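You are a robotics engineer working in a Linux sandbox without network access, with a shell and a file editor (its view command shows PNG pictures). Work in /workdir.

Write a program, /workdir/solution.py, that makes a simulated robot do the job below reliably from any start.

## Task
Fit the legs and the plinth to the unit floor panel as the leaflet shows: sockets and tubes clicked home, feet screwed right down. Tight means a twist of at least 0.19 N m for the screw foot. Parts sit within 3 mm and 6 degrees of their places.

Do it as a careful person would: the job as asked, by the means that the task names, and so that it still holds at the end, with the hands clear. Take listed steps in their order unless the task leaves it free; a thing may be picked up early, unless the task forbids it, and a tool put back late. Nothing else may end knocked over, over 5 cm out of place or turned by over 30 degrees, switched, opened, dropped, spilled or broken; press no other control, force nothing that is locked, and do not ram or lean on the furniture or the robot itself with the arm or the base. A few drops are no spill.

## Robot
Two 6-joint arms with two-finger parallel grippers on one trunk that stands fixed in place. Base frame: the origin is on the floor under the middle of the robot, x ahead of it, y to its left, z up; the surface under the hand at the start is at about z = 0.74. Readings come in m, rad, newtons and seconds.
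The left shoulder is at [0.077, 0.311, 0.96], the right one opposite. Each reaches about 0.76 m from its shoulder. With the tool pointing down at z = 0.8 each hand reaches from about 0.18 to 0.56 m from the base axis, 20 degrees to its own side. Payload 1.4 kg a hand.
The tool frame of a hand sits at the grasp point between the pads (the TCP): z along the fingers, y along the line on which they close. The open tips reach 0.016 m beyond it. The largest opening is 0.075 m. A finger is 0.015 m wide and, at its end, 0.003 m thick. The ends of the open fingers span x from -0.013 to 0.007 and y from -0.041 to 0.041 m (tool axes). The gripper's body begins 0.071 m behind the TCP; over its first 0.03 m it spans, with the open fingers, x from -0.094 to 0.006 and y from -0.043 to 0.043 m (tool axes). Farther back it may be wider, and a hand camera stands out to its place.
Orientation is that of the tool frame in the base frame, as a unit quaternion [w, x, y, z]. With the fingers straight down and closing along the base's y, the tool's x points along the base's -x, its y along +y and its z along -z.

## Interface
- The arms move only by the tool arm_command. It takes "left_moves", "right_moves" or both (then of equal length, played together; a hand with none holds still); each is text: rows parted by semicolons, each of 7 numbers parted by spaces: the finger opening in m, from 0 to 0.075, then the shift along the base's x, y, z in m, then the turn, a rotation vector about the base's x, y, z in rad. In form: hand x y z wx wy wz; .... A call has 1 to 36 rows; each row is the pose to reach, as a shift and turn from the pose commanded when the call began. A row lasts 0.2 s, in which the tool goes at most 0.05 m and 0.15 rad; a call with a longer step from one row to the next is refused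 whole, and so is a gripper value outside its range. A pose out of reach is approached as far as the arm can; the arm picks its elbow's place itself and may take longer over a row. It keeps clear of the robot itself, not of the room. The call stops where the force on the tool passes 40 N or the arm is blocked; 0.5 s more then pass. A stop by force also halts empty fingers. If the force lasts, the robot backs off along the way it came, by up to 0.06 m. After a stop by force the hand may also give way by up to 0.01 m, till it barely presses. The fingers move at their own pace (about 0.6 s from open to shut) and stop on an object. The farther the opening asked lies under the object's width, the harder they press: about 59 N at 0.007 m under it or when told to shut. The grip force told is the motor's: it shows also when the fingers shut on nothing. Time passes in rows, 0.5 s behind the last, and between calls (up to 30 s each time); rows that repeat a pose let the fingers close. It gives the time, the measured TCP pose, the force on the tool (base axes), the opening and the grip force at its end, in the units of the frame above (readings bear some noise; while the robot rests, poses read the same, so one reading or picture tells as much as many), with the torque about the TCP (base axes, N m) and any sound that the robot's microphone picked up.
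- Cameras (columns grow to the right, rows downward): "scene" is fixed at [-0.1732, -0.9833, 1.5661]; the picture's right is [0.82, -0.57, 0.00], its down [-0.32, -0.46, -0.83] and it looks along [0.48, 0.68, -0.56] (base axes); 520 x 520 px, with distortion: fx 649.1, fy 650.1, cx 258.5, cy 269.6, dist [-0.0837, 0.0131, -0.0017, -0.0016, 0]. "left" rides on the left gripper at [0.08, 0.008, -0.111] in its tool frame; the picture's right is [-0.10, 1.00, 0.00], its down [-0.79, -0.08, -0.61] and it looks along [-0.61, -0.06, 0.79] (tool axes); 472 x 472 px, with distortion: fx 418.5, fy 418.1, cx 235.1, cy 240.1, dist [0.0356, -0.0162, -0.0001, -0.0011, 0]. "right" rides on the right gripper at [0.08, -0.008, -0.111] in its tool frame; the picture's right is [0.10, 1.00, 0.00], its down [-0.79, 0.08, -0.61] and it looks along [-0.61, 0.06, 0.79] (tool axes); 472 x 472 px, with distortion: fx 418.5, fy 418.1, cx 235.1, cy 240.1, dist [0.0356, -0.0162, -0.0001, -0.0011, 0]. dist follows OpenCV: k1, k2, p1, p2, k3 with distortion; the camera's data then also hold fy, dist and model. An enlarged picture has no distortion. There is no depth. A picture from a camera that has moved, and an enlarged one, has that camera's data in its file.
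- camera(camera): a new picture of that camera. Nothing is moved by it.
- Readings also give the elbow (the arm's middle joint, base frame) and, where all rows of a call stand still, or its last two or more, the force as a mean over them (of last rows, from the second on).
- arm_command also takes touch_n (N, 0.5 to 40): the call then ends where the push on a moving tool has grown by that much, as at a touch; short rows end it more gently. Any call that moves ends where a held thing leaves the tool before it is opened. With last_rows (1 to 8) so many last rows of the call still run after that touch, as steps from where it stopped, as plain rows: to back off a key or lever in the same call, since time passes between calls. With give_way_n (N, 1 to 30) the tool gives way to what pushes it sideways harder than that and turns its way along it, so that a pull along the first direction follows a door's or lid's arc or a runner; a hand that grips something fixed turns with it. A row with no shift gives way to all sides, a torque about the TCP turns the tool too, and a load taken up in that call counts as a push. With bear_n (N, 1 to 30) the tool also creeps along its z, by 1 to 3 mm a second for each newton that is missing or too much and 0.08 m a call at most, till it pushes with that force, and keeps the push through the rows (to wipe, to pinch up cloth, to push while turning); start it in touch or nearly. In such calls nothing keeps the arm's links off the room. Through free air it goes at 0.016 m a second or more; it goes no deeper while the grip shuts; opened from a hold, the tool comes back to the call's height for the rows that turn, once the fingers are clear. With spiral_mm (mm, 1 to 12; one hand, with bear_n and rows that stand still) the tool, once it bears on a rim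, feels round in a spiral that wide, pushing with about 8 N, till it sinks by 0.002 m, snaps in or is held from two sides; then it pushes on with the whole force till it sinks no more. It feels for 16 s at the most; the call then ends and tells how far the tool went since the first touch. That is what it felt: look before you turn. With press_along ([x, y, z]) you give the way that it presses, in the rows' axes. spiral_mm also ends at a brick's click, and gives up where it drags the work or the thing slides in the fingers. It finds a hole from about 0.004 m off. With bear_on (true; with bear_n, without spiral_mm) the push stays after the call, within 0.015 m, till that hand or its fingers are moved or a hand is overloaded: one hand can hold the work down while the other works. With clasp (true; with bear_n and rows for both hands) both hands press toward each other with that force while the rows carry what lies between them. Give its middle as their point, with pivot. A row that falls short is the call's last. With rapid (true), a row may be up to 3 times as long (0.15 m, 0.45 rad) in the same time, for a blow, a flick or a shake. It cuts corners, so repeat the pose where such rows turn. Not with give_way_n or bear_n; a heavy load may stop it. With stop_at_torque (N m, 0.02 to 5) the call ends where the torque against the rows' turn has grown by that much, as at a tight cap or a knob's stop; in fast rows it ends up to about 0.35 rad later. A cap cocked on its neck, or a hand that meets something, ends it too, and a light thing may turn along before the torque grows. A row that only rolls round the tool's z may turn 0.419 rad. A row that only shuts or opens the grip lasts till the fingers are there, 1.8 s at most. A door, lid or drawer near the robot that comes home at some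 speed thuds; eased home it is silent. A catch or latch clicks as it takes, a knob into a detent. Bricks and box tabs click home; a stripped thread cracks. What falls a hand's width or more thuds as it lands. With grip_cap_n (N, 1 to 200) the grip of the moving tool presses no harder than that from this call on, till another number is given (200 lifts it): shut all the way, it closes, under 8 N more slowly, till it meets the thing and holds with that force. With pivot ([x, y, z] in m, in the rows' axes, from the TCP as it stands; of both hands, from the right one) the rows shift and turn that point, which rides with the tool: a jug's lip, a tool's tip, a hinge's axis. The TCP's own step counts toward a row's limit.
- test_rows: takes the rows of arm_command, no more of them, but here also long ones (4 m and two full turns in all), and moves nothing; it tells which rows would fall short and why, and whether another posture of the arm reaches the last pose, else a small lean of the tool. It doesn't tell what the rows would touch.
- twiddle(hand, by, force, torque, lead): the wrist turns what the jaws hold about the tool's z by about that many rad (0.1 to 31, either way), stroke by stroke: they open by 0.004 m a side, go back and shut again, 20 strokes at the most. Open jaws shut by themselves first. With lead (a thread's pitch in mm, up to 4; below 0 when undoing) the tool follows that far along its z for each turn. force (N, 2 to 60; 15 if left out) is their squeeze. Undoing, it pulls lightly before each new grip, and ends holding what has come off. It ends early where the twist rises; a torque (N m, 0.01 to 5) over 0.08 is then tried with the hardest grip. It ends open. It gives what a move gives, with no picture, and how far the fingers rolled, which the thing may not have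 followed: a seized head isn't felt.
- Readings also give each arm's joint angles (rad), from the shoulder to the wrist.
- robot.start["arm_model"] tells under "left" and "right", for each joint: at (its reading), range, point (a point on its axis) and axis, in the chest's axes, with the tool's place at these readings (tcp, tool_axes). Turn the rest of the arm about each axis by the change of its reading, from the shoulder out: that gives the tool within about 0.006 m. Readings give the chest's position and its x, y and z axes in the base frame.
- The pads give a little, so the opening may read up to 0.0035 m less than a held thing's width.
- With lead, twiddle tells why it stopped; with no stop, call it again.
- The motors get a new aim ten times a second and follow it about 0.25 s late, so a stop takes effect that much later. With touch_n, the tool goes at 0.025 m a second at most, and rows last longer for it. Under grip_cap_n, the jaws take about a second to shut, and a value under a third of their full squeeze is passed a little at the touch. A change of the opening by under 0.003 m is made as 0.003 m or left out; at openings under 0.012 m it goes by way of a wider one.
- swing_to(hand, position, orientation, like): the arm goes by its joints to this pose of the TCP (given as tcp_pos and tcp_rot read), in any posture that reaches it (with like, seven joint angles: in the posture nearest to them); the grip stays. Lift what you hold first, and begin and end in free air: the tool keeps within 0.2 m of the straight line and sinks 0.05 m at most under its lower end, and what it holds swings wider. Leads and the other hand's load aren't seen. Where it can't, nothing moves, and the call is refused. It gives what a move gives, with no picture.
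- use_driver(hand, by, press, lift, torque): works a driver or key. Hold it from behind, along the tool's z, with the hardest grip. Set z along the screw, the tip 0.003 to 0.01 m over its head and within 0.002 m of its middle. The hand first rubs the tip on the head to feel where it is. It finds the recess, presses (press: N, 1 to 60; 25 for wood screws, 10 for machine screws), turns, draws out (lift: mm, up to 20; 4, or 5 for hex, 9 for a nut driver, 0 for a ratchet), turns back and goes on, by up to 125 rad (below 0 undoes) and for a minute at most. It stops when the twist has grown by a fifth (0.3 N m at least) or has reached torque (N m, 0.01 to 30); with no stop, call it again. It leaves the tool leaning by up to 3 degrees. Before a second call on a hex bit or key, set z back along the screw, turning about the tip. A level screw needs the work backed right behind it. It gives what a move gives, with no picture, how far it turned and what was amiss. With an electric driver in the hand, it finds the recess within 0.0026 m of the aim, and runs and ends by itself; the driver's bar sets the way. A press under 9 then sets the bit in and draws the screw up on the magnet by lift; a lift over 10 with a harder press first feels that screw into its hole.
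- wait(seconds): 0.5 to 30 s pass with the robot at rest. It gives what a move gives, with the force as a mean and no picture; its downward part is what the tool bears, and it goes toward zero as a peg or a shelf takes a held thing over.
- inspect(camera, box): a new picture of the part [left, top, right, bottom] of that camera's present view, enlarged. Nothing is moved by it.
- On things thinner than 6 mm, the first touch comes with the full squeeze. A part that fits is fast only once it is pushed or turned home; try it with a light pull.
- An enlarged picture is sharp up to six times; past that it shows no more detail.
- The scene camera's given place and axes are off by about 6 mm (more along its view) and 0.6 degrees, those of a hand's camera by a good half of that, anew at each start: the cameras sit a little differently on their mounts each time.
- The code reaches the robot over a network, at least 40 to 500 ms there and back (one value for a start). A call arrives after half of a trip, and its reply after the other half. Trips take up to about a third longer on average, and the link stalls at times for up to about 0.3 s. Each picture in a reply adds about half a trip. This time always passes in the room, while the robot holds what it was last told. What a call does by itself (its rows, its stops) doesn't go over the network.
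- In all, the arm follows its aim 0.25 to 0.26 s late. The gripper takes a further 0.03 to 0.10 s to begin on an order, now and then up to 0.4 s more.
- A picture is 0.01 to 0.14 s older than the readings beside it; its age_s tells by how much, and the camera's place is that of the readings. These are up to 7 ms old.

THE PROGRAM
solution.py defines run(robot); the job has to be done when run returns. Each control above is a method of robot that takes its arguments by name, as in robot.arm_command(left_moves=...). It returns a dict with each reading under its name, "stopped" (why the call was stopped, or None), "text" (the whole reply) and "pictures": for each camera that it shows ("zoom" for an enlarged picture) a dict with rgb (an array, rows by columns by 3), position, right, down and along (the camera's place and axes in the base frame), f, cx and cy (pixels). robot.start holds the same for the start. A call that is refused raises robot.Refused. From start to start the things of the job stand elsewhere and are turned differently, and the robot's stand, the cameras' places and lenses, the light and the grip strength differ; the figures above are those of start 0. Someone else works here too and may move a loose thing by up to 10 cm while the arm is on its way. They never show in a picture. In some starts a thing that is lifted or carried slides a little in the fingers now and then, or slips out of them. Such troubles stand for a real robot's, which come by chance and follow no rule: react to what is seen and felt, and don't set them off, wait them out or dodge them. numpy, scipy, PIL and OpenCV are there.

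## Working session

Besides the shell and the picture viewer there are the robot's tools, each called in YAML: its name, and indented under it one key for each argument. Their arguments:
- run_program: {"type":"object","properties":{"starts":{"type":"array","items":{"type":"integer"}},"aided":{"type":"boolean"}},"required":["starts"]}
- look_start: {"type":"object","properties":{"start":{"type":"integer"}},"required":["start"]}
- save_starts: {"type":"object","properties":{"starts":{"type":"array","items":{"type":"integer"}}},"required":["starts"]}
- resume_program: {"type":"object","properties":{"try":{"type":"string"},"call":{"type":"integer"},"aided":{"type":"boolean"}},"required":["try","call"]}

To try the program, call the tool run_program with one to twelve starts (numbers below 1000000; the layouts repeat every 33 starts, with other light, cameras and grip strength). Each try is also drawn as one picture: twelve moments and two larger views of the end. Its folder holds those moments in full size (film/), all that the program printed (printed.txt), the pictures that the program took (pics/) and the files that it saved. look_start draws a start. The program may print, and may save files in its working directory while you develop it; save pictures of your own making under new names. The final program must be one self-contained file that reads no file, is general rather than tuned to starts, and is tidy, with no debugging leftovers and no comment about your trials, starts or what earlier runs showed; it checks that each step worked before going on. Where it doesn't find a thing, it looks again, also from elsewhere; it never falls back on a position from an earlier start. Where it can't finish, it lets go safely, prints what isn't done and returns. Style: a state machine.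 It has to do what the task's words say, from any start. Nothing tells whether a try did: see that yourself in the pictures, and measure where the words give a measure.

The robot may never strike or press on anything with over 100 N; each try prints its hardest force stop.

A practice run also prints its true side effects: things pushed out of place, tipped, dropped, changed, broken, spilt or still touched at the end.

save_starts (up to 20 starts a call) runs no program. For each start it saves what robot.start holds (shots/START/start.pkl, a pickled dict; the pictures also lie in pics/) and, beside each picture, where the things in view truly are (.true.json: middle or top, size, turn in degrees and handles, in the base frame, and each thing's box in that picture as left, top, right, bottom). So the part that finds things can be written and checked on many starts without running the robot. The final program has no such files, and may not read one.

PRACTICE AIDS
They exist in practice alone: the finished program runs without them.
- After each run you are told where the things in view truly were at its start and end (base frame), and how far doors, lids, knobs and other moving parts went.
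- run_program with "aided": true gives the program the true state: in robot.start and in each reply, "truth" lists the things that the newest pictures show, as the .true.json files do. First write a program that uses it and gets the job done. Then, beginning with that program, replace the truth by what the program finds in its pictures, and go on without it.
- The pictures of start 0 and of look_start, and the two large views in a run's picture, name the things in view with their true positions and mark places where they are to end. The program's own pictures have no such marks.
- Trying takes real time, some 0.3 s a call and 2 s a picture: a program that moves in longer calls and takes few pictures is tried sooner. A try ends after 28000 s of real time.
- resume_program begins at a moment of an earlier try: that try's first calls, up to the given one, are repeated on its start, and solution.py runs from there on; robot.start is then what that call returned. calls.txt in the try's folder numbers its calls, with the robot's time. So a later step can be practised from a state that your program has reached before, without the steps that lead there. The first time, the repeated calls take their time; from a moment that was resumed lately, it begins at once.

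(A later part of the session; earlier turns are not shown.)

```bash
cd /workdir; cat src/80_plinth.py
```

```text
# ---------------------------------------------------------------- hanging the plinth

PINS = np.array([(-0.105, -0.0095, 0.0263), (0.105, -0.0095, 0.0263)])
PIN_DEPTH = 0.0137
PLINTH_WEIGHT = 3.5
PINCH, ASKEW, TOO_ASKEW = 12, 38 * DEG, 47 * DEG
CLIP_LEEWAY = 36 * DEG
PLINTH_SKIN = np.column_stack(grid(np.linspace(-0.15, 0.15, 31), (0, 0.016), (0.003, 0.03, 0.06, 0.12)))
EYE = np.array([(0, 0.037, 0.016)])
LEG = Kind("leg", "black", SOCKET.pieces[1:] + [Drum(16, 40, 116), Drum(27.2, 115.3, 128.8, foot=(0.2, 0.2), crown=(7, 1.6))])


def sight_plinth(rig, view, start, pivot, held=False):
    """The Fit of the plinth from among starts around a pose. One that is held is also sought where it may have slid to."""
    shifts = np.column_stack(grid((0, -0.01, 0.01), (0, -0.004, 0.004, -0.008, 0.008), (0, -0.005, 0.005)))
    others = [leg for leg in rig.fitted() if norm(leg.middle - origin(view.pose)) < norm(pivot - origin(view.pose)) + 0.2]
    fits = [Fit([view], PLINTH, start @ shift(*by), [0.004] * 3 + [0.015] * 3, (8, 5, 3, 2), others, pivot) for by in shifts]
    fit = max(fits, key=lambda fit: fit.matched - (norm(between(start, fit.pose)[:3]) / 0.004) ** 2)
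    if held and fit.share < 0.55:
        slid = max((Fit([view], PLINTH, twisted(start @ shift(x, 0, z), np.r_[[0] * 5, turn], pivot), [0.006] * 3 + [0.04] * 3,
                        (20, 12, 8, 5, 3, 2), others, pivot)
                    for x, z, turn in zip(*grid((-0.01, 0, 0.01), np.arange(-0.048, 0.001, 0.012), (-0.08, 0, 0.08)))),
                   key=lambda fit: fit.matched)
        say("  slid?", (between(start, slid.pose) * 1e3).round(0), slid.matched, round(slid.share, 2), "near", fit.matched, round(fit.share, 2))  # dev
        fit = slid if slid.share > 0.55 and slid.matched > fit.matched + 20 else fit
    say("  board", view.arm.name, (between(start, fit.pose) * 1e3).round(0), fit.matched, round(fit.share, 2))  # dev
    keep("board" + view.arm.name[0], view, [Thing(PLINTH, fit.pose)])  # dev
    return fit


def sight_leg(rig, views, hole):
    """The Fit of the leg at that hole."""
    base, clip = rig.seat(SOCKET, hole), rig.fitted(CLIP, hole)[0]
    others = [part for part in rig.fitted() if part.seat[1] != hole and part.seat[1] > 1] + [clip]
    leg = best_fit(views, LEG, base, [0.003, 0.003, 0.002, 0.008, 0.008, 0], others, place(clip.pose, EYE)[0])
    say("  leg", hole, (between(base, leg.pose) * 1e3).round(1), leg.matched, round(leg.share, 2))  # dev
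    keep(f"leg{hole}", views[0], [Thing(LEG, leg.pose)])  # dev
    return leg


def peer_at_clip(rig, hole, facing=np.zeros(3)):
    """A close picture of the clip at that hole."""
    around = np.column_stack(grid((-0.012, 0.012), (0.03, 0.042), (0.005, 0.02, 0.035)))
    points = place(rig.seat(CLIP, hole), np.vstack([around, [(0, 0, 0.115), (0, -0.035, -0.02)]]))
    return rig.peer(points, (0.2, 0.3), facing)


def turn_of(rig, clip):
    return heading(inverse(rig.seat(*clip.seat)) @ clip.pose)


def eye_offsets(rig):
    """How far each clip's eye is off its place, along the panel's axes."""
    return np.array([place(spin("z", turn_of(rig, rig.fitted(CLIP, hole)[0])), EYE)[0] for hole in (0, 1)]) - EYE


def worst_turn(rig):
    """The turn of the clip that is farther off its place."""
    return max((turn_of(rig, clip) for clip in rig.fitted(CLIP)), key=abs)


def sight_clip(rig, clip):
    """Takes the clip's turn on its tube from a close look. What is unclear or unexpected is looked at from other sides too."""
    hole, facing, votes = clip.seat[1], np.zeros(3), np.zeros(60)
    others = rig.fitted(TUBE) + rig.fitted(FOOT) + [Thing(BRACKETS, plinth.pose) for plinth in rig.loose(PLINTH)]
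    for convincing in (60, 42, 30):
        view = peer_at_clip(rig, hole, facing)
        facing = axis_of(spin("z", 140 * DEG) @ view.pose, "z") * (1, 1, 0)
        views = [view, rig.look(view.arm, clip.middle, 0.11)]
        leg = sight_leg(rig, views, hole)
        if leg.share < 0.35:
            continue
        ring = leg.pose @ inverse(rig.seat(SOCKET, hole)) @ clip.pose
        fits = [Fit(views[1:], CLIP, ring @ spin("z", turn * DEG), [0.0005] * 3 + [0, 0, 0.05], (10, 6, 3, 2), others,
                    origin(ring)) for turn in range(0, 360, 6)]
        matched = np.array([fit.matched + 4 * (fit is fits[0]) for fit in fits])
        votes += matched - np.median(matched)
        turn = heading(inverse(ring) @ fits[np.argmax(votes)].pose)
        say("  clip", hole, round((turn_of(rig, clip) + turn) / DEG, 1), votes.max(), votes[0], np.median(matched))  # dev
        keep(f"clip{hole}", views[1], [Thing(CLIP, fits[np.argmax(votes)].pose)])  # dev
        if votes.max() > (12 if abs(turn) < 12 * DEG else convincing):
            clip.pose = clip.pose @ spin("z", turn)
            verdict(rig, view.arm, clip)  # dev
            return
    if not votes.any():
        raise Setback("the legs are not where they were")


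def blocks_clips(rig, plinth):
    """Whether the plinth stands where the eyes go as the clips are turned to their places."""
    eyes = [place(rig.seat(*clip.seat) @ spin("z", np.linspace(0, turn_of(rig, clip), 12)), EYE)[:, 0] for clip in rig.fitted(CLIP)]
    return room_around(np.vstack(eyes), 0.008, [Thing(BRACKETS, plinth.pose)]) < 0.004


def parking(rig):
    """A pose beside the plinth's seat, at which its pins are clear of the clips' way back."""
    return rig.seat(PLINTH, 0) @ shift(np.copysign(0.027, worst_turn(rig)))


def turn_clip(rig, clip):
    """Reaches down past the foot and turns the clip toward its place, as far as one grip allows. Returns the arm used."""
    rises, hole, turn = (LIFT, 0.06, 0.1), clip.seat[1], turn_of(rig, clip)
    for (tilt, opening), most in itertools.product(((59, 0.068), (56, 0.064), (54, 0.06)), np.array([70, 50, 35, 22, 12]) * DEG):
        grips = spin("z", np.arange(0, 360, 3) * DEG) @ across(0.017, [tilt], 0.042)[0] @ shift(z=-0.002)
        by = np.clip(-turn, -most, most)
        poses = clip.pose @ spin("z", np.linspace(0, by, 6))
        checks = list(itertools.product(poses[[0, -1]], rises)) + [(pose, 0.0) for pose in poses[1:-1]]
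        costs = np.array([sum(effort(arm, pose @ grips, rise, rig.obstacles(clip) + [Thing(CLIP, pose)], opening, spare=0.6)
                              for pose, rise in checks) for arm in rig.arms])
        if np.isfinite(costs).any():
            break
    else:
        raise Setback("the clip cannot be reached")
    hand, best = np.unravel_index(np.argmin(costs), costs.shape)
    arm, grip = rig.arms[hand], grips[best]
    say("  TURN CLIP", hole, arm.name, round(by / DEG), "of", round(turn / DEG), opening, tilt, round(costs.min()))  # dev
    arm.opening = opening
    rig.travel(arm, arm.solve(way_out(clip.pose @ grip, rises[-1])[1])[0])
    leg, top = sight_leg(rig, [rig.look(arm)], hole), shift(z=0.12)
    if leg.share > 0.35:
        rig.place_panel(moved(rig.panel.pose, origin(leg.pose @ top) - origin(rig.seat(SOCKET, hole) @ top)))
    reach_for(rig, arm, clip.pose @ grip)
    rig.set_jaws({arm: 0.0}, GENTLE)
    say("  shut", round(arm.width, 4), (between(clip.pose @ grip, arm.tool) * 1e3).round(1), arm.force)  # dev
    if abs(arm.width - 0.0415) < 0.004:
        clip.pose = clip.pose @ spin("z", swivel(rig, arm, clip, grip, 0.0, by, 4 * DEG)[0])
    let_go(rig, arm, opening, rises[-1])
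    return arm


def look_at_plinth(rig, plinth):
    """Takes the plinth's pose from a wide view."""
    points = place(plinth.pose, np.column_stack(grid(np.linspace(-0.16, 0.16, 7), (-0.02,), (0.01, 0.06, 0.13))))
    relocate(rig, rig.peer(points, (0.3, 0.42), axis_of(plinth.pose, "y")), plinth)


def pin_miss(rig, view, hole, plinth):
    """How far the pin at that hole is off its place, along the panel's axes, if the plinth stands on the panel; or None."""
    views = [view, rig.look(view.arm, place(rig.seat(PLINTH, 0), PINS * (1.1, 3, 2.4))[hole], 0.15)]
    leg = sight_leg(rig, views, hole)
    seat = leg.pose @ shift(*-HOLES[hole]) @ PLINTH_SEAT
    start = seat @ shift(*place(inverse(rig.seat(PLINTH, 0)), origin(plinth.pose)[None])[0] * (1, 1, 0))
    board = best_fit(views, PLINTH, start, [0.002, 0.002, 0, 0.006, 0.006, 0.006], rig.fitted(), place(start, PINS)[hole])
    miss = (place(inverse(seat) @ board.pose, PINS) - PINS)[hole]
    say("  pin", hole, view.arm.name, (miss * 1e3).round(1), (between(seat, board.pose)[3:] / DEG).round(1), board.matched, round(board.share, 2))  # dev
    keep(f"pin{hole}", views[1], [Thing(PLINTH, board.pose), Thing(LEG, leg.pose)])  # dev
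    verdict(rig, view.arm, Thing(PLINTH, rig.seat(PLINTH, 0)))  # dev
    return miss if leg.share > 0.28 and board.share > 0.45 else None


def sight_pin(rig, hole, plinth):
    """A close picture of the leg at that hole with the plinth's end behind it, and the pin's miss in it.

    What is unclear, or shows the pin beside its eye, is looked at from other places too.
    """
    points = np.array([(0.15, -0.003, z) for z in (0.01, 0.05, 0.09, 0.12)] + [(0.13, -0.003, 0.003), (0.12, -0.003, 0.12),
                      (0.105, -0.0465, 0.135), (0.105, -0.08, 0.005), (0.135, -0.0465, 0.005)]) * (2 * hole - 1, 1, 1)
    for aside in (0.0, 1.0, -0.5):
        facing = rig.panel.pose[:3, :3] @ (aside * (1 - 2 * hole), 1, 0)
        view = rig.peer(place(rig.seat(PLINTH, 0), points), (0.22, 0.34), facing)
        miss = pin_miss(rig, view, hole, plinth)
        if miss is not None and abs(miss[1]) < 0.0045:
            return view, miss
    raise Setback("the plinth is not at its seat", plinth.middle)


def pinch(skew, shallower=0.0):
    """For fingers askew on an end of the plinth: how far they reach past its corner, how much of its length lies
    between them, and their width."""
    overlap = 0.021 - 0.007 * skew - shallower
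    bite = (overlap + 0.016 * np.sin(skew)) / np.cos(skew)
    return overlap, bite, 0.016 * np.cos(skew) + bite * np.sin(skew)


def skew_of(grip):
    return np.arcsin(min(abs(grip[0, 1]), 0.9))


def grips_at_end(side):
    """Grips on one end of the plinth, by styles and skews, with their widths and drawbacks. Askew, a hand reaches farther."""
    heights, tilts = (column[:, None] for column in grid([0.07, 0.08, 0.09, 0.105, 0.118], np.arange(40, 90, 4) * DEG))
    skews = np.arange(0, 61, 5) * DEG + 0 * tilts
    overlap, bite, widths = pinch(skews)
    poses = (shift(side * (0.15 - bite / 2), 0.008, heights) @ spin("z", np.pi / 2 + side * (np.pi / 2 - skews))
             @ shift(overlap / 2) @ pointing(0, tilts) @ shift(0.011, 0, -0.0165))
    return poses, widths, 2.5 * skews ** 2 + 30 * np.maximum(heights - 0.105, 0)


def grips_on_top(places=(0,), drawback=2):
    places, turns, tilts = (column[:, None] for column in grid(places, [0, np.pi], np.arange(-20, 61, 5) * DEG))
    poses = shift(places, 0.008, 0.104) @ pointing(turns, tilts) @ shift(*-PAD)
    return poses, np.full(tilts.shape, 0.016), drawback + tilts ** 2 / 2


def blindness(arm, grips):
    """The share of the nearest pin and leg that lies outside the picture of a hand with these grips."""
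    points = np.array([(0.105, -0.0095, z) for z in (0.015, 0.03, 0.05)] + [(0.105, y, 0.05) for y in (-0.03, -0.05, -0.07)])
    seen = place(inverse(grips @ arm.mount), points * (-arm.side, 1, 1))
    return np.mean(np.any(np.abs(seen[..., :2]) > 0.54 * seen[..., 2:], -1), -1)


def easiest_hold(arm, family, start, way, end, things):
    """The cost of the easiest grip of a family, that grip at each pose of the way, and its width at the start.

    Where one skew does not suit both the start and the end, the hand swivels on the plinth as it goes.
    """
    poses, spans, drawbacks = family
    taking, leaving = (drawbacks + effort(arm, pose @ poses, 0.0, things + [Thing(PLINTH, pose)], spans + 0.014, 0, 0.6)
                       for pose in (start, end))
    swivels = np.abs(np.subtract.outer(*[np.arange(poses.shape[1])] * 2))
    costs = taking[:, :, None] + (leaving + 2 * blindness(arm, poses) * swivels.any())[:, None] + 0.3 * swivels + (swivels > 0)
    for best in np.argsort(costs, None)[:min(np.isfinite(costs).sum(), 200)]:
        style, first, last = np.unravel_index(best, costs.shape)
        grips = blend(poses[style, first], poses[style, last], np.linspace(0, 1, len(way)))
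        joints, room = arm.solve(way @ grips)
        if room.min() > 0.02 and clearance(arm, joints, things, spans[style, first]).min() > 0.002:
            return costs.flat[best], grips, spans[style, first]
    return np.inf, None, None


def plinth_room(poses, things):
    """How far the plinth keeps from the things at each pose."""
    return room_around(place(poses, np.vstack([PLINTH_SKIN, BRACKETS.corners[::4]])), 0, things)


def plinth_way(start, end, things):
    """Poses that lead from over one pose of the plinth to over another, as low as the things allow."""
    for height in (TABLE + 0.068, TABLE + 0.17):
        first, last = (moved(pose, (height - pose[2, 3]) * UP) for pose in (start, end))
        way = np.concatenate([first[None], glide(first, last, 0.02)])
        if plinth_room(way, [thing for thing in things if thing.kind is FOOT]).min() > 0.003:
            break
    return way


class Carry:
    """The easiest way for one of the teams of hands to bring the plinth from one pose to another, and the doing of it.

    Teams that are named slide it; otherwise it is lifted. grips: each hand's pose on the plinth.
    trim: by how much the hands are told to go beyond, so that they get there.
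    """

    def __init__(self, rig, start, end, final=False, teams=None):
        self.rig, self.goal, self.final, self.lifted, self.trim = rig, end, final, not teams, np.zeros(6)
        things = [thing for thing in rig.things if thing.kind is not PLINTH]
        self.way = end[None] if teams else plinth_way(start, end @ shift(y=0.012 * final), things)
        right, left = rig.arms
        options = [{arm: easiest_hold(arm, family, start, self.way, end, things) for arm, family in team.items()} for team in
                   teams or ({right: grips_at_end(1), left: grips_at_end(-1)}, {right: grips_on_top()}, {left: grips_on_top()})]
        costs = [sum(hold[0] for hold in option.values()) for option in options]
        self.cost, self.holds = min(costs), options[np.argmin(costs)]
        self.plinth, self.grips = None, {}

    @property
    def skew(self):
        """How askew the hands sit as they take the plinth."""
        return max(skew_of(grips[0]) for _, grips, _ in self.holds.values()) if self.cost < np.inf else 0.0

    @property
    def pose(self):
        """Where the hands have the plinth."""
        marks = 0.03 * np.vstack([np.eye(3), -np.eye(3)])
        own, now = (place(np.array(tools), marks).reshape(-1, 3)
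                    for tools in (list(self.grips.values()), [arm.tool for arm in self.grips]))
        pose = shift(*now.mean(0))
        pose[:3, :3] = Rotation.align_vectors(now - now.mean(0), own - own.mean(0))[0].as_matrix()
< truncated lines 267-293 >
...=0.0012):
        """Takes the plinth to the pose and nudges it until it is there."""
        self.go(pose, step=0.006)
        for _ in range(3):
            say("  settle", (between(pose, self.pose) * 1e3).round(1), [round(arm.width, 4) for arm in self.grips])  # dev
            if norm(place(pose, PINS) - place(self.pose, PINS)).max() < within:
                break
            self.trim = np.clip(self.trim + 0.7 * between(self.pose, pose), *np.outer((-1, 1), [0.03] * 3 + [0.1] * 3))
            self.go(pose)

    def grasp(self, plinth, squeeze):
        rig, self.plinth, tools = self.rig, plinth, {}
        for arm in rig.arms:
            rig.park(arm)
        for arm, (_, grips, width) in self.holds.items():
            arm.opening, tool = min(width + 0.022, OPEN), plinth.pose @ grips[0]
            rig.travel(arm, arm.solve(way_out(tool, 0)[1])[0], alone=False)
            view = rig.look(arm)
            fit = sight_plinth(rig, view, plinth.pose, origin(tool))
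            if fit.share < 0.4:
                raise Setback("the plinth is not where it was", plinth.middle)
            tools[arm] = moved(tool, origin(fit.pose @ grips[0]) - origin(tool))
        for arm, tool in tools.items():
            rig.slide(arm, way_out(tool, 0)[1], tool, step=0.008)
            arm.push = np.zeros(6)
            rig.settle(arm, tool, 0.002)
        rig.set_jaws({arm: width * (skew_of(grips[0]) > ASKEW) for arm, (_, grips, width) in self.holds.items()}, squeeze)
        say("  shut", [(round(arm.width, 4), round(float(self.holds[arm][2]), 4), (between(tools[arm], arm.tool) * 1e3).round(0)) for arm in tools])  # dev
        self.know(plinth.pose)
        if any(not max(0.012, self.holds[arm][2] - 0.012) < arm.width < self.holds[arm][2] + 0.01 for arm in tools):
            self.let_go()
            raise Setback("the plinth was missed", plinth.middle)
        self.go(plinth.pose, bearing=0)
        say("  clasped", [(round(arm.width, 4), (between(tools[arm], arm.tool) * 1e3).round(0)) for arm in tools])  # dev
        for arm in tools:
            arm.load, arm.held_width = Thing(PLINTH, inverse(self.grips[arm])), 0.016

    def take(self, plinth):
        start = plinth.pose
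        self.grasp(plinth, PINCH if len(self.holds) > 1 else FIRM)
        self.go(start)
        verdict(self.rig, self.rig.arms[0], Thing(PLINTH, self.pose))  # dev
        self.go(moved(start, 0.015 * UP), self.way[0], step=0.006)
        for k, pose in enumerate(self.way[1:]):
            self.go(pose, step=0.008, grips={arm: grips[k + 1] @ inverse(grips[k]) @ self.grips[arm]
                                             for arm, (_, grips, _) in self.holds.items()})
            say("  carried", [round(arm.width, 4) for arm in self.grips], (between(pose, self.pose) * 1e3).round(0))  # dev
            if len(self.grips) > 1 and (abs(self.pose[2, 3] - pose[2, 3]) > 0.007 or k == len(self.way) - 2):
                self.look()

    def slide(self, plinth):
        """Draws the plinth along, bearing it without lifting it, and leaves it upright wherever it has got to."""
        start = plinth.pose
        self.grasp(plinth, PINCH)
        try:
            self.go(moved(start, 0.003 * UP), moved(self.goal, 0.003 * UP), step=0.003)
            say("  slid", [(round(arm.width, 4), round(float(arm.opening), 4), round(skew_of(inverse(self.pose) @ arm.tool) / DEG), round(skew_of(self.grips[arm]) / DEG)) for arm in self.grips], (between(self.goal, self.pose) * 1e3).round(0))  # dev
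            self.look()
            self.go(moved(self.goal, 0.003 * UP), step=0.003)
        finally:
            rest = shift(*origin(self.pose)[:2], start[2, 3]) @ spin("z", heading(self.pose))
            self.go(moved(rest, -0.003 * UP), step=0.004, bearing=0)
            plinth.pose = rest
            self.let_go()

    def let_go(self):
        for arm in self.grips:
            arm.load, arm.push = None, np.zeros(6)
        self.rig.move({arm: arm.joints for arm in self.grips})
        self.rig.set_jaws({arm: min(max(arm.width, 0.016) + 0.016, OPEN) for arm in self.grips})
        for arm in self.grips:
            arm.push = None
            self.rig.slide(arm, way_out(arm.tool, 0)[1], step=0.008)

    def look(self):
        """Takes from a picture of each pin how the hands have the plinth. Returns the holes, views and Fits that showed it."""
        rig, start, seen = self.rig, self.pose, []
        for hole in (0, 1):
            try:
                view = rig.look(rig.arms[1 - hole]) if len(self.grips) > 1 else peer_at_clip(rig, hole)
            except Setback:
                continue
            board = sight_plinth(rig, view, start, place(start, PINS)[hole], held=True)
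            if board.share > 0.4:
                seen.append((hole, view, board))
        if seen:
            self.know(blend(seen[0][2].pose, seen[-1][2].pose, [0.5])[0])
        return seen

    def lower(self, rest):
        """Stands the plinth at a pose, by a way that keeps its pins over the clips, and lets go."""
        height = max(self.pose[2, 3], rest[2, 3] + PIN_DEPTH + HOVER)
        self.go(moved(self.pose, (height - self.pose[2, 3]) * UP), step=0.006)
        self.settle(moved(rest, (height - rest[2, 3]) * UP), 0.003)
        self.settle(moved(rest, 0.008 * UP), 0.002)
        self.go(moved(rest, -0.003 * UP), step=0.004, bearing=0)
        self.plinth.pose = moved(rest, (origin(self.pose) - origin(rest)) * (1, 1, 0))
        self.let_go()

    def sight(self):
        """Looks at both pins and legs. Returns the mouths of the eyes, as the hands' readings have them."""
        rig, seen = self.rig, self.look()
        if not seen:
            raise Setback("the plinth has shifted in the fingers", self.plinth.middle)
        eyes = np.array([place(rig.fitted(CLIP, hole)[0].pose, EYE)[0] for hole in (0, 1)])
        slopes = self.goal[:3, :3] @ np.eye(5)[[(0, 1, 2), (0, 3, 4)],]
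        normal, pull = np.diag(np.array([0.002] + [0.005] * 4) ** -2), np.zeros(5)
        for hole, view, board in seen:
            leg, ray = sight_leg(rig, [view], hole), unit(eyes[hole] - origin(view.pose))
            if leg.share > 0.35:
                miss = (place(leg.pose @ inverse(rig.seat(SOCKET, hole)), eyes) - eyes
                        - place(board.pose, PINS) + place(self.pose, PINS))[hole]
                weight = slopes[hole].T @ inverse(board.doubt + leg.doubt + np.eye(3) * 0.0004 ** 2 + np.outer(ray, ray) * 0.005 ** 2)
                normal, pull = normal + weight @ slopes[hole], pull + weight @ miss
        say("  eyes", (np.linalg.solve(normal, pull) * 1e3).round(1), (np.sqrt(np.diag(inverse(normal))) * 1e3).round(1), "pins off", (((place(self.pose, PINS) - eyes - slopes @ np.linalg.solve(normal, pull)) @ self.goal[:3, :3]) * 1e3).round(1).tolist())  # dev
        verdict(rig, seen[0][1].arm, Thing(PLINTH, rig.seat(PLINTH, 0)))  # dev
        return eyes + slopes @ np.linalg.solve(normal, pull)

    def over(self, points, offsets):
        """The upright pose that has the pins at the points, each off by so much along the panel's axes."""
        first, second = points + np.array(offsets) @ self.goal[:3, :3].T
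        along = unit(second - first)
        return (shift(*(first + second) / 2) @ spin("z", np.arctan2(along[1], along[0])) @ spin("y", -np.arcsin(along[2]))
                @ shift(*-PINS.mean(0)))

    def misses(self, eyes):
        """How far the pins' tips are off the mouths of the eyes, along the panel's axes."""
        return (place(self.pose, PINS) - eyes) @ self.goal[:3, :3]

    def swing(self, eyes, offsets, holes):
        """Turns the clips at these holes so that their eyes follow pins with these offsets, which are thereby used up."""
        before = eye_offsets(self.rig)
        for hole in holes:
            sine = np.clip((before[hole, 0] + offsets[hole, 0]) / EYE[0, 1], -0.8, 0.8)
            self.rig.fitted(CLIP, hole)[0].pose = self.rig.seat(CLIP, hole) @ spin("z", -np.arcsin(sine))
            offsets[hole, 0] = 0.0
        eyes += (eye_offsets(self.rig) - before) @ self.goal[:3, :3].T

    def draw(self, pose):
        """Takes the plinth to the pose with a pin in its eye. It goes by steps, rising in each, so that no clip is weighed down."""
        start = self.pose
        count = int(abs((origin(pose) - origin(start)) @ self.goal[:3, 0]) / 0.005)
        if count:
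            stops = [moved(pose, share * (origin(start) - origin(pose)) * (1, 1, 0)) for share in np.linspace(1, 0, count + 1)]
            self.go(*[moved(stop, rise * UP) for pair in zip(stops, stops[1:]) for stop, rise in zip(pair, (-0.002, 0.002))], step=0.002)

    def hang(self):
        """Dabs each pin on its eye until it sinks in. Returns the mouths of the eyes.

        The eye that is farther off its place comes first, and is then drawn along by its pin. The plinth draws near by
        steps, since its face would turn a clip that it brushed.
        """
        self.settle(moved(self.goal @ shift(y=0.012), (PIN_DEPTH + HOVER + 0.005) * UP), 0.003)
        eyes, offsets = self.sight(), np.zeros((2, 3))
        sunk, searches = np.zeros(2, bool), [Search(0.0018, 0.002) for _ in PINS]
        for attempt in range(10):
            lead = int(np.argmax(np.abs(eye_offsets(self.rig)[:, 0]) - sunk))
            apart = ((eyes[1] - eyes[0]) @ self.goal[:3, 0] - norm(PINS[1] - PINS[0])) * (2 * lead - 1)
            both = abs(apart) < 0.003 and not sunk.any()
            offsets[lead, :2] = searches[lead].best() - (both * apart / 2, 0)
            offsets[1 - lead, 0] = offsets[lead, 0] + apart
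            if not sunk.any():
                offsets[1 - lead, 1] = 0.0 if both else 0.004
            offsets[:, 2] = np.where(sunk, -0.008, 0.007)
            self.swing(eyes, offsets, np.flatnonzero(sunk))
            if sunk.any():
                self.draw(self.over(eyes, offsets + np.outer(~sunk, (0, 0.003, 0.002))))
            elif attempt % 2 == 0:
                self.settle(self.over(eyes, offsets + (0, 0.006, 0)), 0.003)
                eyes = self.sight()
            self.settle(self.over(eyes, offsets + np.outer(~sunk, (0, 0.003, 0))), 0.002)
            self.settle(self.over(eyes, offsets))
            offsets[:, 2] = np.where(sunk | both | (np.arange(2) == lead), -0.011, 0.003)
            self.go(self.over(eyes, offsets), step=0.004, bearing=PLINTH_WEIGHT * (1 - len(self.grips) / 4))
            misses = self.misses(eyes)
            sunk = (misses[:, 2] < -0.0055) & (offsets[:, 2] < 0) & (sunk | (norm(misses[:, :2]) < 0.008))
            say("  peck", lead, (offsets[lead, :2] * 1e3).round(1), (misses * 1e3).round(1).tolist(), sunk, round(apart * 1e3, 1))  # dev
            if sunk.all():
                return eyes
            if not sunk[lead]:
                searches[lead].misses.append(misses[lead, :2])
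            offsets = np.c_[misses[:, :2], np.where(sunk, -0.008, 0.007)]
            self.go(self.over(eyes, offsets), step=0.005)
        self.go(self.over(eyes, [(0, 0.003, HOVER)] * 2), step=0.005)
        raise Setback("the plinth's pins did not go in")

    def rock(self, pose):
        """Rocks the plinth on the panel, so that no pin stays jammed and no clip cocked."""
        for angle in (0.0, -0.05, 0.025, 0.0):
            self.go(pose @ spin("x", angle), step=0.004, bearing=0)

    def stand(self, eyes):
        """Centres the plinth by its pins, stands it on the panel and, if both pins are right in, lets go."""
        offsets = self.misses(eyes)
        offsets[:, 0] -= np.mean((0.8 * offsets + eye_offsets(self.rig))[:, 0])
        offsets[:, 2] = -0.011
        self.swing(eyes, offsets, (0, 1))
        truly(self, "dabbed")  # dev
        self.draw(self.over(eyes, offsets))
        self.go(self.over(eyes, offsets), step=0.002)
        offsets[:, 2] = -PIN_DEPTH - 0.002
        self.rock(self.over(eyes, offsets))
        say("  stood", (self.misses(eyes) * 1e3).round(1).tolist())  # dev
        if self.misses(eyes)[:, 2].max() > -0.0105 and self.misses(self.sight())[:, 2].mean() > -0.0105:
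            self.go(self.over(eyes, offsets * (1, 1, 0) + HOVER * UP), step=0.005)
            raise Setback("the plinth's pins have jammed")
        self.plinth.pose = self.goal
        self.let_go()
        truly(self, "free")  # dev


def plan_carry(rig, plinth, may_slide):
    """The first Carry toward the plinth's seat: straight there, to a rest between the legs for a new grip, or, where
    the hands would sit too askew to lift it, a little nearer along the table.

    While a clip is to be turned, the Carry leads out of its way.
    """
    final = abs(worst_turn(rig)) < CLIP_LEEWAY
    seat = rig.seat(PLINTH, 0) if final else parking(rig)
    direct, firsts = Carry(rig, plinth.pose, seat, final), []
    if direct.cost == np.inf:
        x, y, turns = grid((-0.03, 0.03), (-0.05, 0, 0.05), np.arange(-120, -59, 15) * DEG)
        rests = rig.panel.pose @ shift(x, y) @ spin("z", turns)
        firsts = [Carry(rig, plinth.pose, rest) for rest in rests[plinth_room(moved(rests, 0.005 * UP), rig.fitted()) > 0.007]]
    elif may_slide and direct.skew > TOO_ASKEW:
        both = dict(zip(rig.arms, (grips_at_end(1), grips_at_end(-1))))
        firsts = [Carry(rig, plinth.pose, plinth.pose @ shift(*-0.042 * axis_of(spin("z", aside), "y")) @ spin("z", turn), teams=[both])
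                  for aside, turn in zip(*grid(np.arange(-30, 31, 15) * DEG, np.array([-2, 0, 2]) * DEG))]
    ways = [(first.cost, first, Carry(rig, first.goal, seat, final)) for first in firsts if first.cost < np.inf]
    _, first, last = min(ways + [(30, direct, direct)], key=lambda way: way[0] + way[2].cost + 20 * max(way[2].skew - ASKEW, 0))
    if last.cost == np.inf:
        raise Setback("the plinth cannot be brought to its seat")
    return first


def set_straight(rig, plinth):
    """Slides the hung plinth lengthwise with one hand, while the other watches an end."""
    families = (grips_on_top((-0.05, 0, 0.05), 0), grips_at_end(1), grips_at_end(-1))
    carry = Carry(rig, plinth.pose, plinth.pose, teams=[{arm: grips} for arm in rig.arms for grips in families])
    if carry.cost == np.inf:
        raise Setback("the plinth cannot be reached")
    holder, = carry.holds
    say("  STRAIGHT", describe(carry))  # dev
    carry.grasp(plinth, PINCH)
    try:
        hole = int(np.argmax(norm(place(plinth.pose, PINS) - (origin(holder.tool) + holder.base) / 2)))
        (view, miss), target = sight_pin(rig, hole, plinth), carry.pose
        for _ in range(10):
            if miss is None or abs(miss[0]) < 0.0008 or abs(miss[1]) > 0.005:
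                break
            plinth.pose = rig.seat(PLINTH, 0) @ shift(*miss)
            target = target @ shift(-np.clip(0.7 * miss[0], -0.003, 0.003))
            carry.go(target, step=0.001, bearing=0, shove=-np.sign(miss[0]))
            miss = pin_miss(rig, rig.look(view.arm), hole, plinth)
    finally:
        carry.let_go()
    truly(carry, "nudged")  # dev
```

View /tmp/a.png

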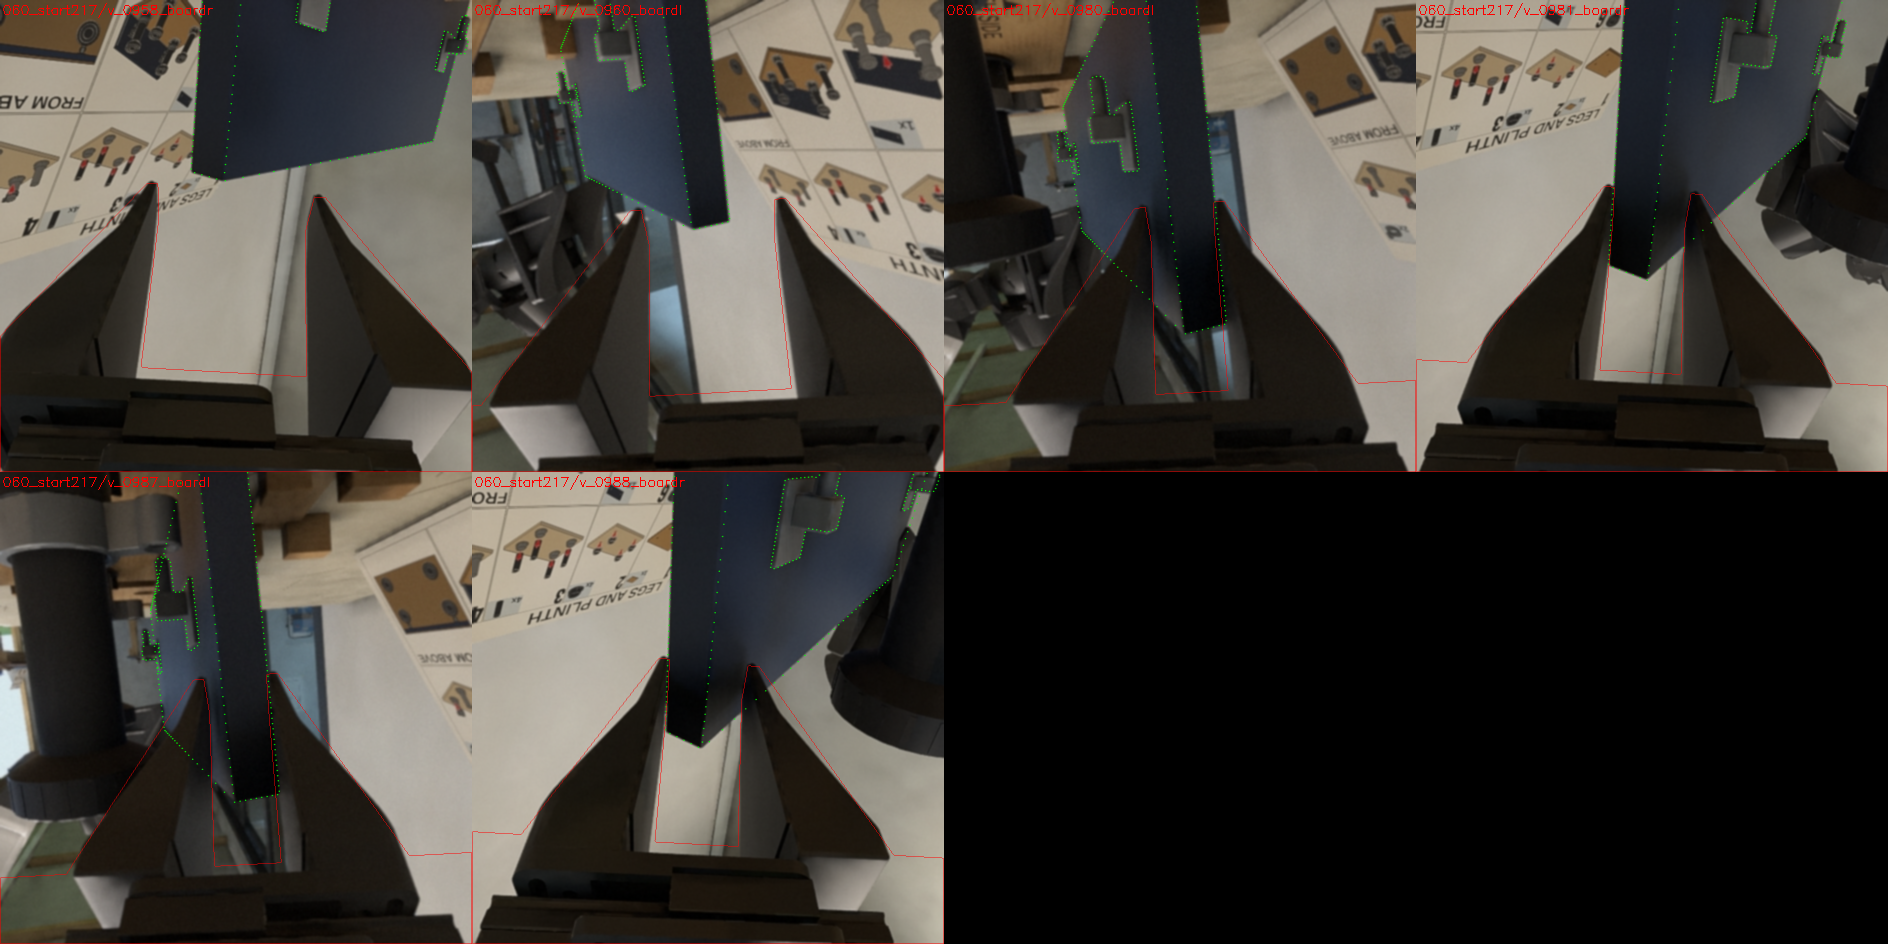

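```bash
cd /workdir; sed -n 262,300p src/80_plinth.py; cat dev/x53.py
```

```text
        marks = 0.03 * np.vstack([np.eye(3), -np.eye(3)])
        own, now = (place(np.array(tools), marks).reshape(-1, 3)
                    for tools in (list(self.grips.values()), [arm.tool for arm in self.grips]))
        pose = shift(*now.mean(0))
        pose[:3, :3] = Rotation.align_vectors(now - now.mean(0), own - own.mean(0))[0].as_matrix()
        return pose @ shift(*-own.mean(0))

    def know(self, pose):
        self.plinth.pose = pose
        self.grips = {arm: inverse(pose) @ arm.tool for arm in self.holds}

    def go(self, *poses, step=0.012, bearing=PLINTH_WEIGHT, shove=0.0, grips=None):
        """Takes the plinth straight from pose to pose, bearing so much of its weight, shoving it lengthwise and
        swivelling to other grips.

        So that it is not squeezed out, hands that sit askew press toward each other and shut only so far.
        """
        path = np.vstack([glide(start, end, step) for start, end in zip((self.pose,) + poses, poses)])
        path = np.array([twisted(pose, self.trim, origin(pose)) for pose in path])
        skews = {arm: max(skew_of(grip), skew_of(inverse(self.pose) @ arm.tool)) for arm, grip in (grips or self.grips).items()}
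        before, self.grips = self.grips, grips or self.grips
        clasp = np.interp(max(skews.values()), (20 * DEG, 32 * DEG, ASKEW), (0, 2.2, 5)) * (len(self.grips) > 1)
        for arm, grip in self.grips.items():
            if arm.load:
                arm.opening = pinch(skews[arm], 0.007)[2] * (skews[arm] > ASKEW)
            lengthwise = (shove - clasp * np.sign(grip[0, 3])) * axis_of(path[-1], "x")
            arm.push = np.r_[bearing / len(self.grips) * UP + lengthwise, 0, 0, 0]
        shares = np.linspace(0, 1, len(path) + 1)[1:]
        self.rig.move({arm: arm.solve(path @ blend(before[arm], grip, shares))[0] for arm, grip in self.grips.items()})
        self.plinth.pose = self.pose

    def settle(self, pose, within=0.0012):
        """Takes the plinth to the pose and nudges it until it is there."""
        self.go(pose, step=0.006)
        for _ in range(3):
            say("  settle", (between(pose, self.pose) * 1e3).round(1), [round(arm.width, 4) for arm in self.grips])  # dev
            if norm(place(pose, PINS) - place(self.pose, PINS)).max() < within:
                break
            self.trim = np.clip(self.trim + 0.7 * between(self.pose, pose), *np.outer((-1, 1), [0.03] * 3 + [0.1] * 3))
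# plinth carry only, with virtual legs
START = int(os.path.basename(os.getcwd()).split('start')[1]) if 'start' in os.getcwd() else -1
def body(robot):
    pass
    job = Job(robot); rig = job.rig
    while job.state != 'choose': job.advance()
    pass
    for kind, hole in STEPS[:-1]:
        t = Thing(kind, rig.seat(kind, hole)); t.seat, t.home = (kind, hole), True; rig.things.append(t)
    job.step = STEPS[-1]
    while job.state not in ('hang_plinth', 'done', 'survey'):
        if job.state == 'choose':
            look_at_plinth(rig, rig.loose(PLINTH)[0]); job.state = 'take_plinth'
            dump((job, robot.n), f'ck_{robot.n:04d}_choose.pkl')
        job.advance()
    say('RESULT', job.state)
    if job.state == 'hang_plinth':
        job.carry.settle(moved(job.carry.goal @ shift(y=0.012), (PIN_DEPTH + HOVER + 0.005) * UP), 0.003)
        job.carry.look(); verdict(rig, rig.arms[0], Thing(PLINTH, job.carry.pose))
        say('GRIPS', [(round(a.width, 4), origin(g).round(3), round(skew_of(g) / DEG)) for a, g in job.carry.grips.items()])
PARAMS = [(0.007, 0.003), (0.004, 0.003)]
def run(robot): dev_run(robot, body)
```

```bash
cd /workdir; cat src/90_job.py
```

```text
# ---------------------------------------------------------------- the job

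STEPS = [(kind, hole) for kind, count in ((SOCKET, 4), (TUBE, 4), (CLIP, 2), (FOOT, 4), (PLINTH, 1)) for hole in range(count)]
CLOSING = ["finish", "release", "withdraw", "report"]
MOST_PLANS, MOST_SETBACKS, MOST_NUDGES = 16, 9, 4


class Job:
    """A state machine: each state is a method that returns the name of the next."""

    def __init__(self, robot):
        self.rig = Rig(robot)
        self.state, self.step, self.slid, self.nudges = "calibrate", STEPS[0], False, 0
        self.move = self.dragging = self.carry = self.doubtful = None
        self.views, self.plans, self.setbacks = [], dict.fromkeys(STEPS, 0), dict.fromkeys(STEPS, 0)

    def advance(self):
        try:
            self.state = getattr(self, self.state)()
        except (Setback, self.rig.robot.Refused, ValueError, IndexError) as setback:
            print(f"{self.state}: {setback}")
            say("SETBACK", self.state, setback, "" if isinstance(setback, Setback) else traceback.format_exc())  # dev
            if getattr(setback, "where", None) is not None:
                self.doubtful = setback.where
            self.setbacks[self.step] += 1
            if self.state in CLOSING:
                self.state = CLOSING[CLOSING.index(self.state) + 1]
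            else:
                self.state = "recover" if self.setbacks[self.step] < MOST_SETBACKS else "finish"

    def undone(self):
        return [step for step in STEPS if not any(part.home for part in self.rig.fitted(*step))]

    def calibrate(self):
        rig, unseen = self.rig, [Thing(UNSEEN, shift()), Thing(UNSEEN_WALL, shift())]
        rig.things, self.views = rig.things[:1] + unseen, []
        for arm in rig.arms:
            arm.opening = 0.012
            views = rig.sweep(arm)
            rig.balance(arm.name, views)
            self.views += views
        table = Map(0.005, TABLE + 0.018)
        panel = moved(table.match(table.wood(self.views), PANEL.pieces[0].half[:2], np.arange(0, 180, 4) * DEG)[1], table.height * UP)
        points = origin(panel) + np.column_stack(grid((-0.03, 0.02), (-0.05, 0, 0.05), [0]))
        for arm in rig.arms[::-1]:
            self.views += rig.tour(arm, varied(viewpoints(arm, points, (0.26, 0.42), rig.things, 3000, margin=0.012), 12))
        rig.panel = Thing(PANEL, calibrate(rig.arms, self.views, panel))
        rig.things = rig.obstacles(*unseen) + [rig.panel, Thing(ROOM, shift(*origin(rig.panel.pose)[:2], TABLE))]
        return "survey"

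    def survey(self):
        rig, unseen = self.rig, Thing(UNSEEN, shift())
        depth = 0.27 if self.views else 0.3
        table = (origin(rig.panel.pose)[:2] + (depth - 0.2, 0), (depth, 0.64))
        area = table if self.doubtful is None else (self.doubtful[:2], (0.17, 0.17))
        spots = Map(0.04, TABLE + 0.018, area[0], np.array(area[1]) - 0.02).points
        rig.things.append(unseen)
        try:
            views = self.views + rig.cover(spots[within_reach(spots)], self.views, 4, rig.arms)
        finally:
            rig.things.remove(unseen)
        former = [thing for thing in rig.things if thing.kind.tone not in (None, "wood") and not thing.seat
                  and np.all(np.abs(thing.middle[:2] - area[0]) < np.array(area[1]) - 0.04)]
        rig.things = rig.obstacles(*former) + (find_boards(views, area, rig.panel.pose) if self.views else [])
        wanted = {kind: sum(step[0] is kind for step in STEPS) - sum(thing.kind is kind for thing in rig.things) for kind, _ in STEPS}
        found = find_things(views, area, rig.things, wanted, former, self.doubtful)
        for tube in (thing for thing in found if thing.kind is TUBE):
            tell_ends(tube, views, [thing for thing in found if thing is not tube])
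        say("survey", len(views), sum(wanted.values()) - len(found), "missing", [(thing.kind.name, round(lean_of(thing.pose) / DEG)) for thing in found])  # dev
        if KEEP and sum(wanted.values()) > len(found): dump((views, area, rig.things, wanted, found), f"survey_{SPY.n:04d}.pkl")  # dev
        rig.things += found
        self.views, self.doubtful = [], None
        return "choose"

    def choose(self):
        rig = self.rig
        if not self.undone():
            return "finish"
        self.step = kind, hole = self.undone()[0]
        self.plans[self.step] += 1
        if self.plans[self.step] > MOST_PLANS:
            return "finish"
        if rig.fitted(kind, hole):
            return "screw"
        if not rig.loose(kind):
            raise Setback(f"no {kind.name} is in sight")
        if kind is PLINTH:
            return "check_clips"
        parts = rig.loose(kind)
        for role, drags, may_drag in (("source", tube_drags, kind is TUBE), ("cramped source", pawings, self.setbacks[self.step] > 3)):
            self.move = plan_move(rig.arms, parts, rig.seat(kind, hole), rig.panel.pose, rig.things, role)
            if self.move:
                break
            self.dragging = may_drag and plan_drag(rig.arms, parts, rig.things, drags)
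            if self.dragging:
                return "drag"
        else:
            rig.things.remove(parts[0])
            raise Setback(f"no {kind.name} can be brought to its seat", parts[0].middle if self.setbacks[self.step] % 2 else None)
        say("MOVE", kind.name, hole, self.move.arm.name, self.move.part.middle.round(2), round(lean_of(self.move.part.pose) / DEG), "tilt", round(lean_of(self.move.part.pose @ self.move.grip @ spin("x", np.pi)) / DEG), "final" if self.move.final else ("rest", origin(self.move.goal).round(2), round(lean_of(self.move.goal) / DEG)), round(self.move.cost, 1))  # dev
        return "take"

    def drag(self):
        say("DRAG", self.dragging[0].name, origin(self.dragging[1]).round(3), origin(self.dragging[2]).round(3))  # dev
        drag(self.rig, *self.dragging)
        self.doubtful = origin(self.dragging[2])
        return "survey"

    def take(self):
        if not grasp(self.rig, self.move) or self.move.squeeze == GENTLE and draw_nearer(self.rig, self.move.arm):
            return "choose"
        lift(self.rig, self.move.arm)
        return "insert" if self.move.final else "set_down"

    def set_down(self):
        set_down(self.rig, self.move.arm, None if self.move.final else self.move.goal)
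        return "choose"

    def insert(self):
        rig, arm, (kind, hole) = self.rig, self.move.arm, self.step
        tool = best_tool(rig, arm, rig.seat(kind, hole), SEATS[kind][1] + HOVER, FUSSY)
        if tool is None:
            return "set_down"
        say("  fitting tilt", round(lean_of(tool @ spin("x", np.pi)) / DEG))  # dev
        fitting = Fitting(rig, arm, hole, tool)
        fitting.feel_in()
        fitting.send_home()
        return "choose"

    def screw(self):
        arm = screw_down(self.rig, self.rig.fitted(*self.step)[0])
        self.rig.find_panel([arm])
        verdict(self.rig, arm, self.rig.fitted(*self.step)[0])  # dev
        return "choose"

    def check_clips(self):
        rig = self.rig
        for clip in rig.fitted(CLIP):
            sight_clip(rig, clip)
        look_at_plinth(rig, rig.loose(PLINTH)[0])
        return "take_plinth" if abs(worst_turn(rig)) < CLIP_LEEWAY or blocks_clips(rig, rig.loose(PLINTH)[0]) else "turn_clip"

    def turn_clip(self):
        arm = turn_clip(self.rig, max(self.rig.fitted(CLIP), key=lambda clip: abs(turn_of(self.rig, clip))))
        self.rig.find_panel([arm])
        return "choose"

    def take_plinth(self):
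        plinth = self.rig.loose(PLINTH)[0]
        self.carry = plan_carry(self.rig, plinth, not self.slid)
        say("CARRY", describe(self.carry))  # dev
        if not self.carry.lifted:
            self.carry.slide(plinth)
            self.slid = True
            self.rig.find_panel(self.rig.arms[:1])
            return "choose"
        self.carry.take(plinth)
        if self.carry.final:
            return "hang_plinth"
        self.carry.lower(self.carry.goal)
        return "choose"

    def hang_plinth(self):
        self.carry.stand(self.carry.hang())
        self.nudges = 0
        return "check_plinth"

    def check_plinth(self):
        rig, plinth = self.rig, self.carry.plinth
        misses = np.array([sight_pin(rig, hole, plinth)[1] for hole in (0, 1)])
        plinth.pose = rig.seat(PLINTH, 0) @ shift(*misses.mean(0))
        for clip in rig.fitted(CLIP):
            clip.pose = rig.seat(*clip.seat) @ spin("z", -misses[clip.seat[1], 0] / EYE[0, 1])
            sight_clip(rig, clip)
        if norm(misses - eye_offsets(rig)).max() > 0.0075 or np.abs(misses[:, 1]).max() > 0.0045 or self.nudges > MOST_NUDGES:
            raise Setback("the plinth is not at its seat with its pins in the eyes", plinth.middle)
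        if abs(misses[:, 0].mean()) > 0.0016 + 0.0002 * self.nudges:
            return "nudge_plinth"
        plinth.seat, plinth.home = self.step, True
        return "choose"

    def nudge_plinth(self):
        self.nudges += 1
        set_straight(self.rig, self.carry.plinth)
        return "check_plinth"

    def recover(self):
        rig = self.rig
        if not rig.panel:
            return "calibrate"
        holders = [arm for arm in rig.arms if arm.load]
        again = self.setbacks[self.step] % 3 > 0
        if holders and holders[0].load.kind is PLINTH:
            if again and self.carry.final and len(holders) == len(self.carry.grips):
                return "hang_plinth"
            self.empty_hands()
            return "recover"
        for arm in rig.arms:
            rig.back_off(arm)
        rig.find_panel([arm for arm in rig.arms if not arm.load])
        if holders and again and self.move.final:
            return "insert"
        self.empty_hands()
        return "choose" if holders else "survey"

    def empty_hands(self):
        for arm in self.rig.arms:
            if arm.load and arm.load.kind is PLINTH:
                self.carry.lower(parking(self.rig) if self.carry.final else self.carry.goal)
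            elif arm.load:
                set_down(self.rig, arm)

    def finish(self):
        self.empty_hands()
        return "withdraw"

    def release(self):
        for arm in self.rig.arms:
            if arm.load:
                put_down_here(self.rig, arm)
        return "withdraw"

    def withdraw(self):
        for arm in self.rig.arms:
            self.rig.back_off(arm)
        for arm in self.rig.arms:
            self.rig.park(arm)
        return "report"

    def report(self):
        names = [f"{kind.name} {hole + 1}" for kind, hole in self.undone()]
        print("not done: " + ", ".join(names) if names else "legs and plinth are fitted")
        say("END", names[:1], sum(self.setbacks.values()), "setbacks")  # dev
        return "done"


def run(robot):
    job = Job(robot)
    while job.state != "done":
        job.advance()
```

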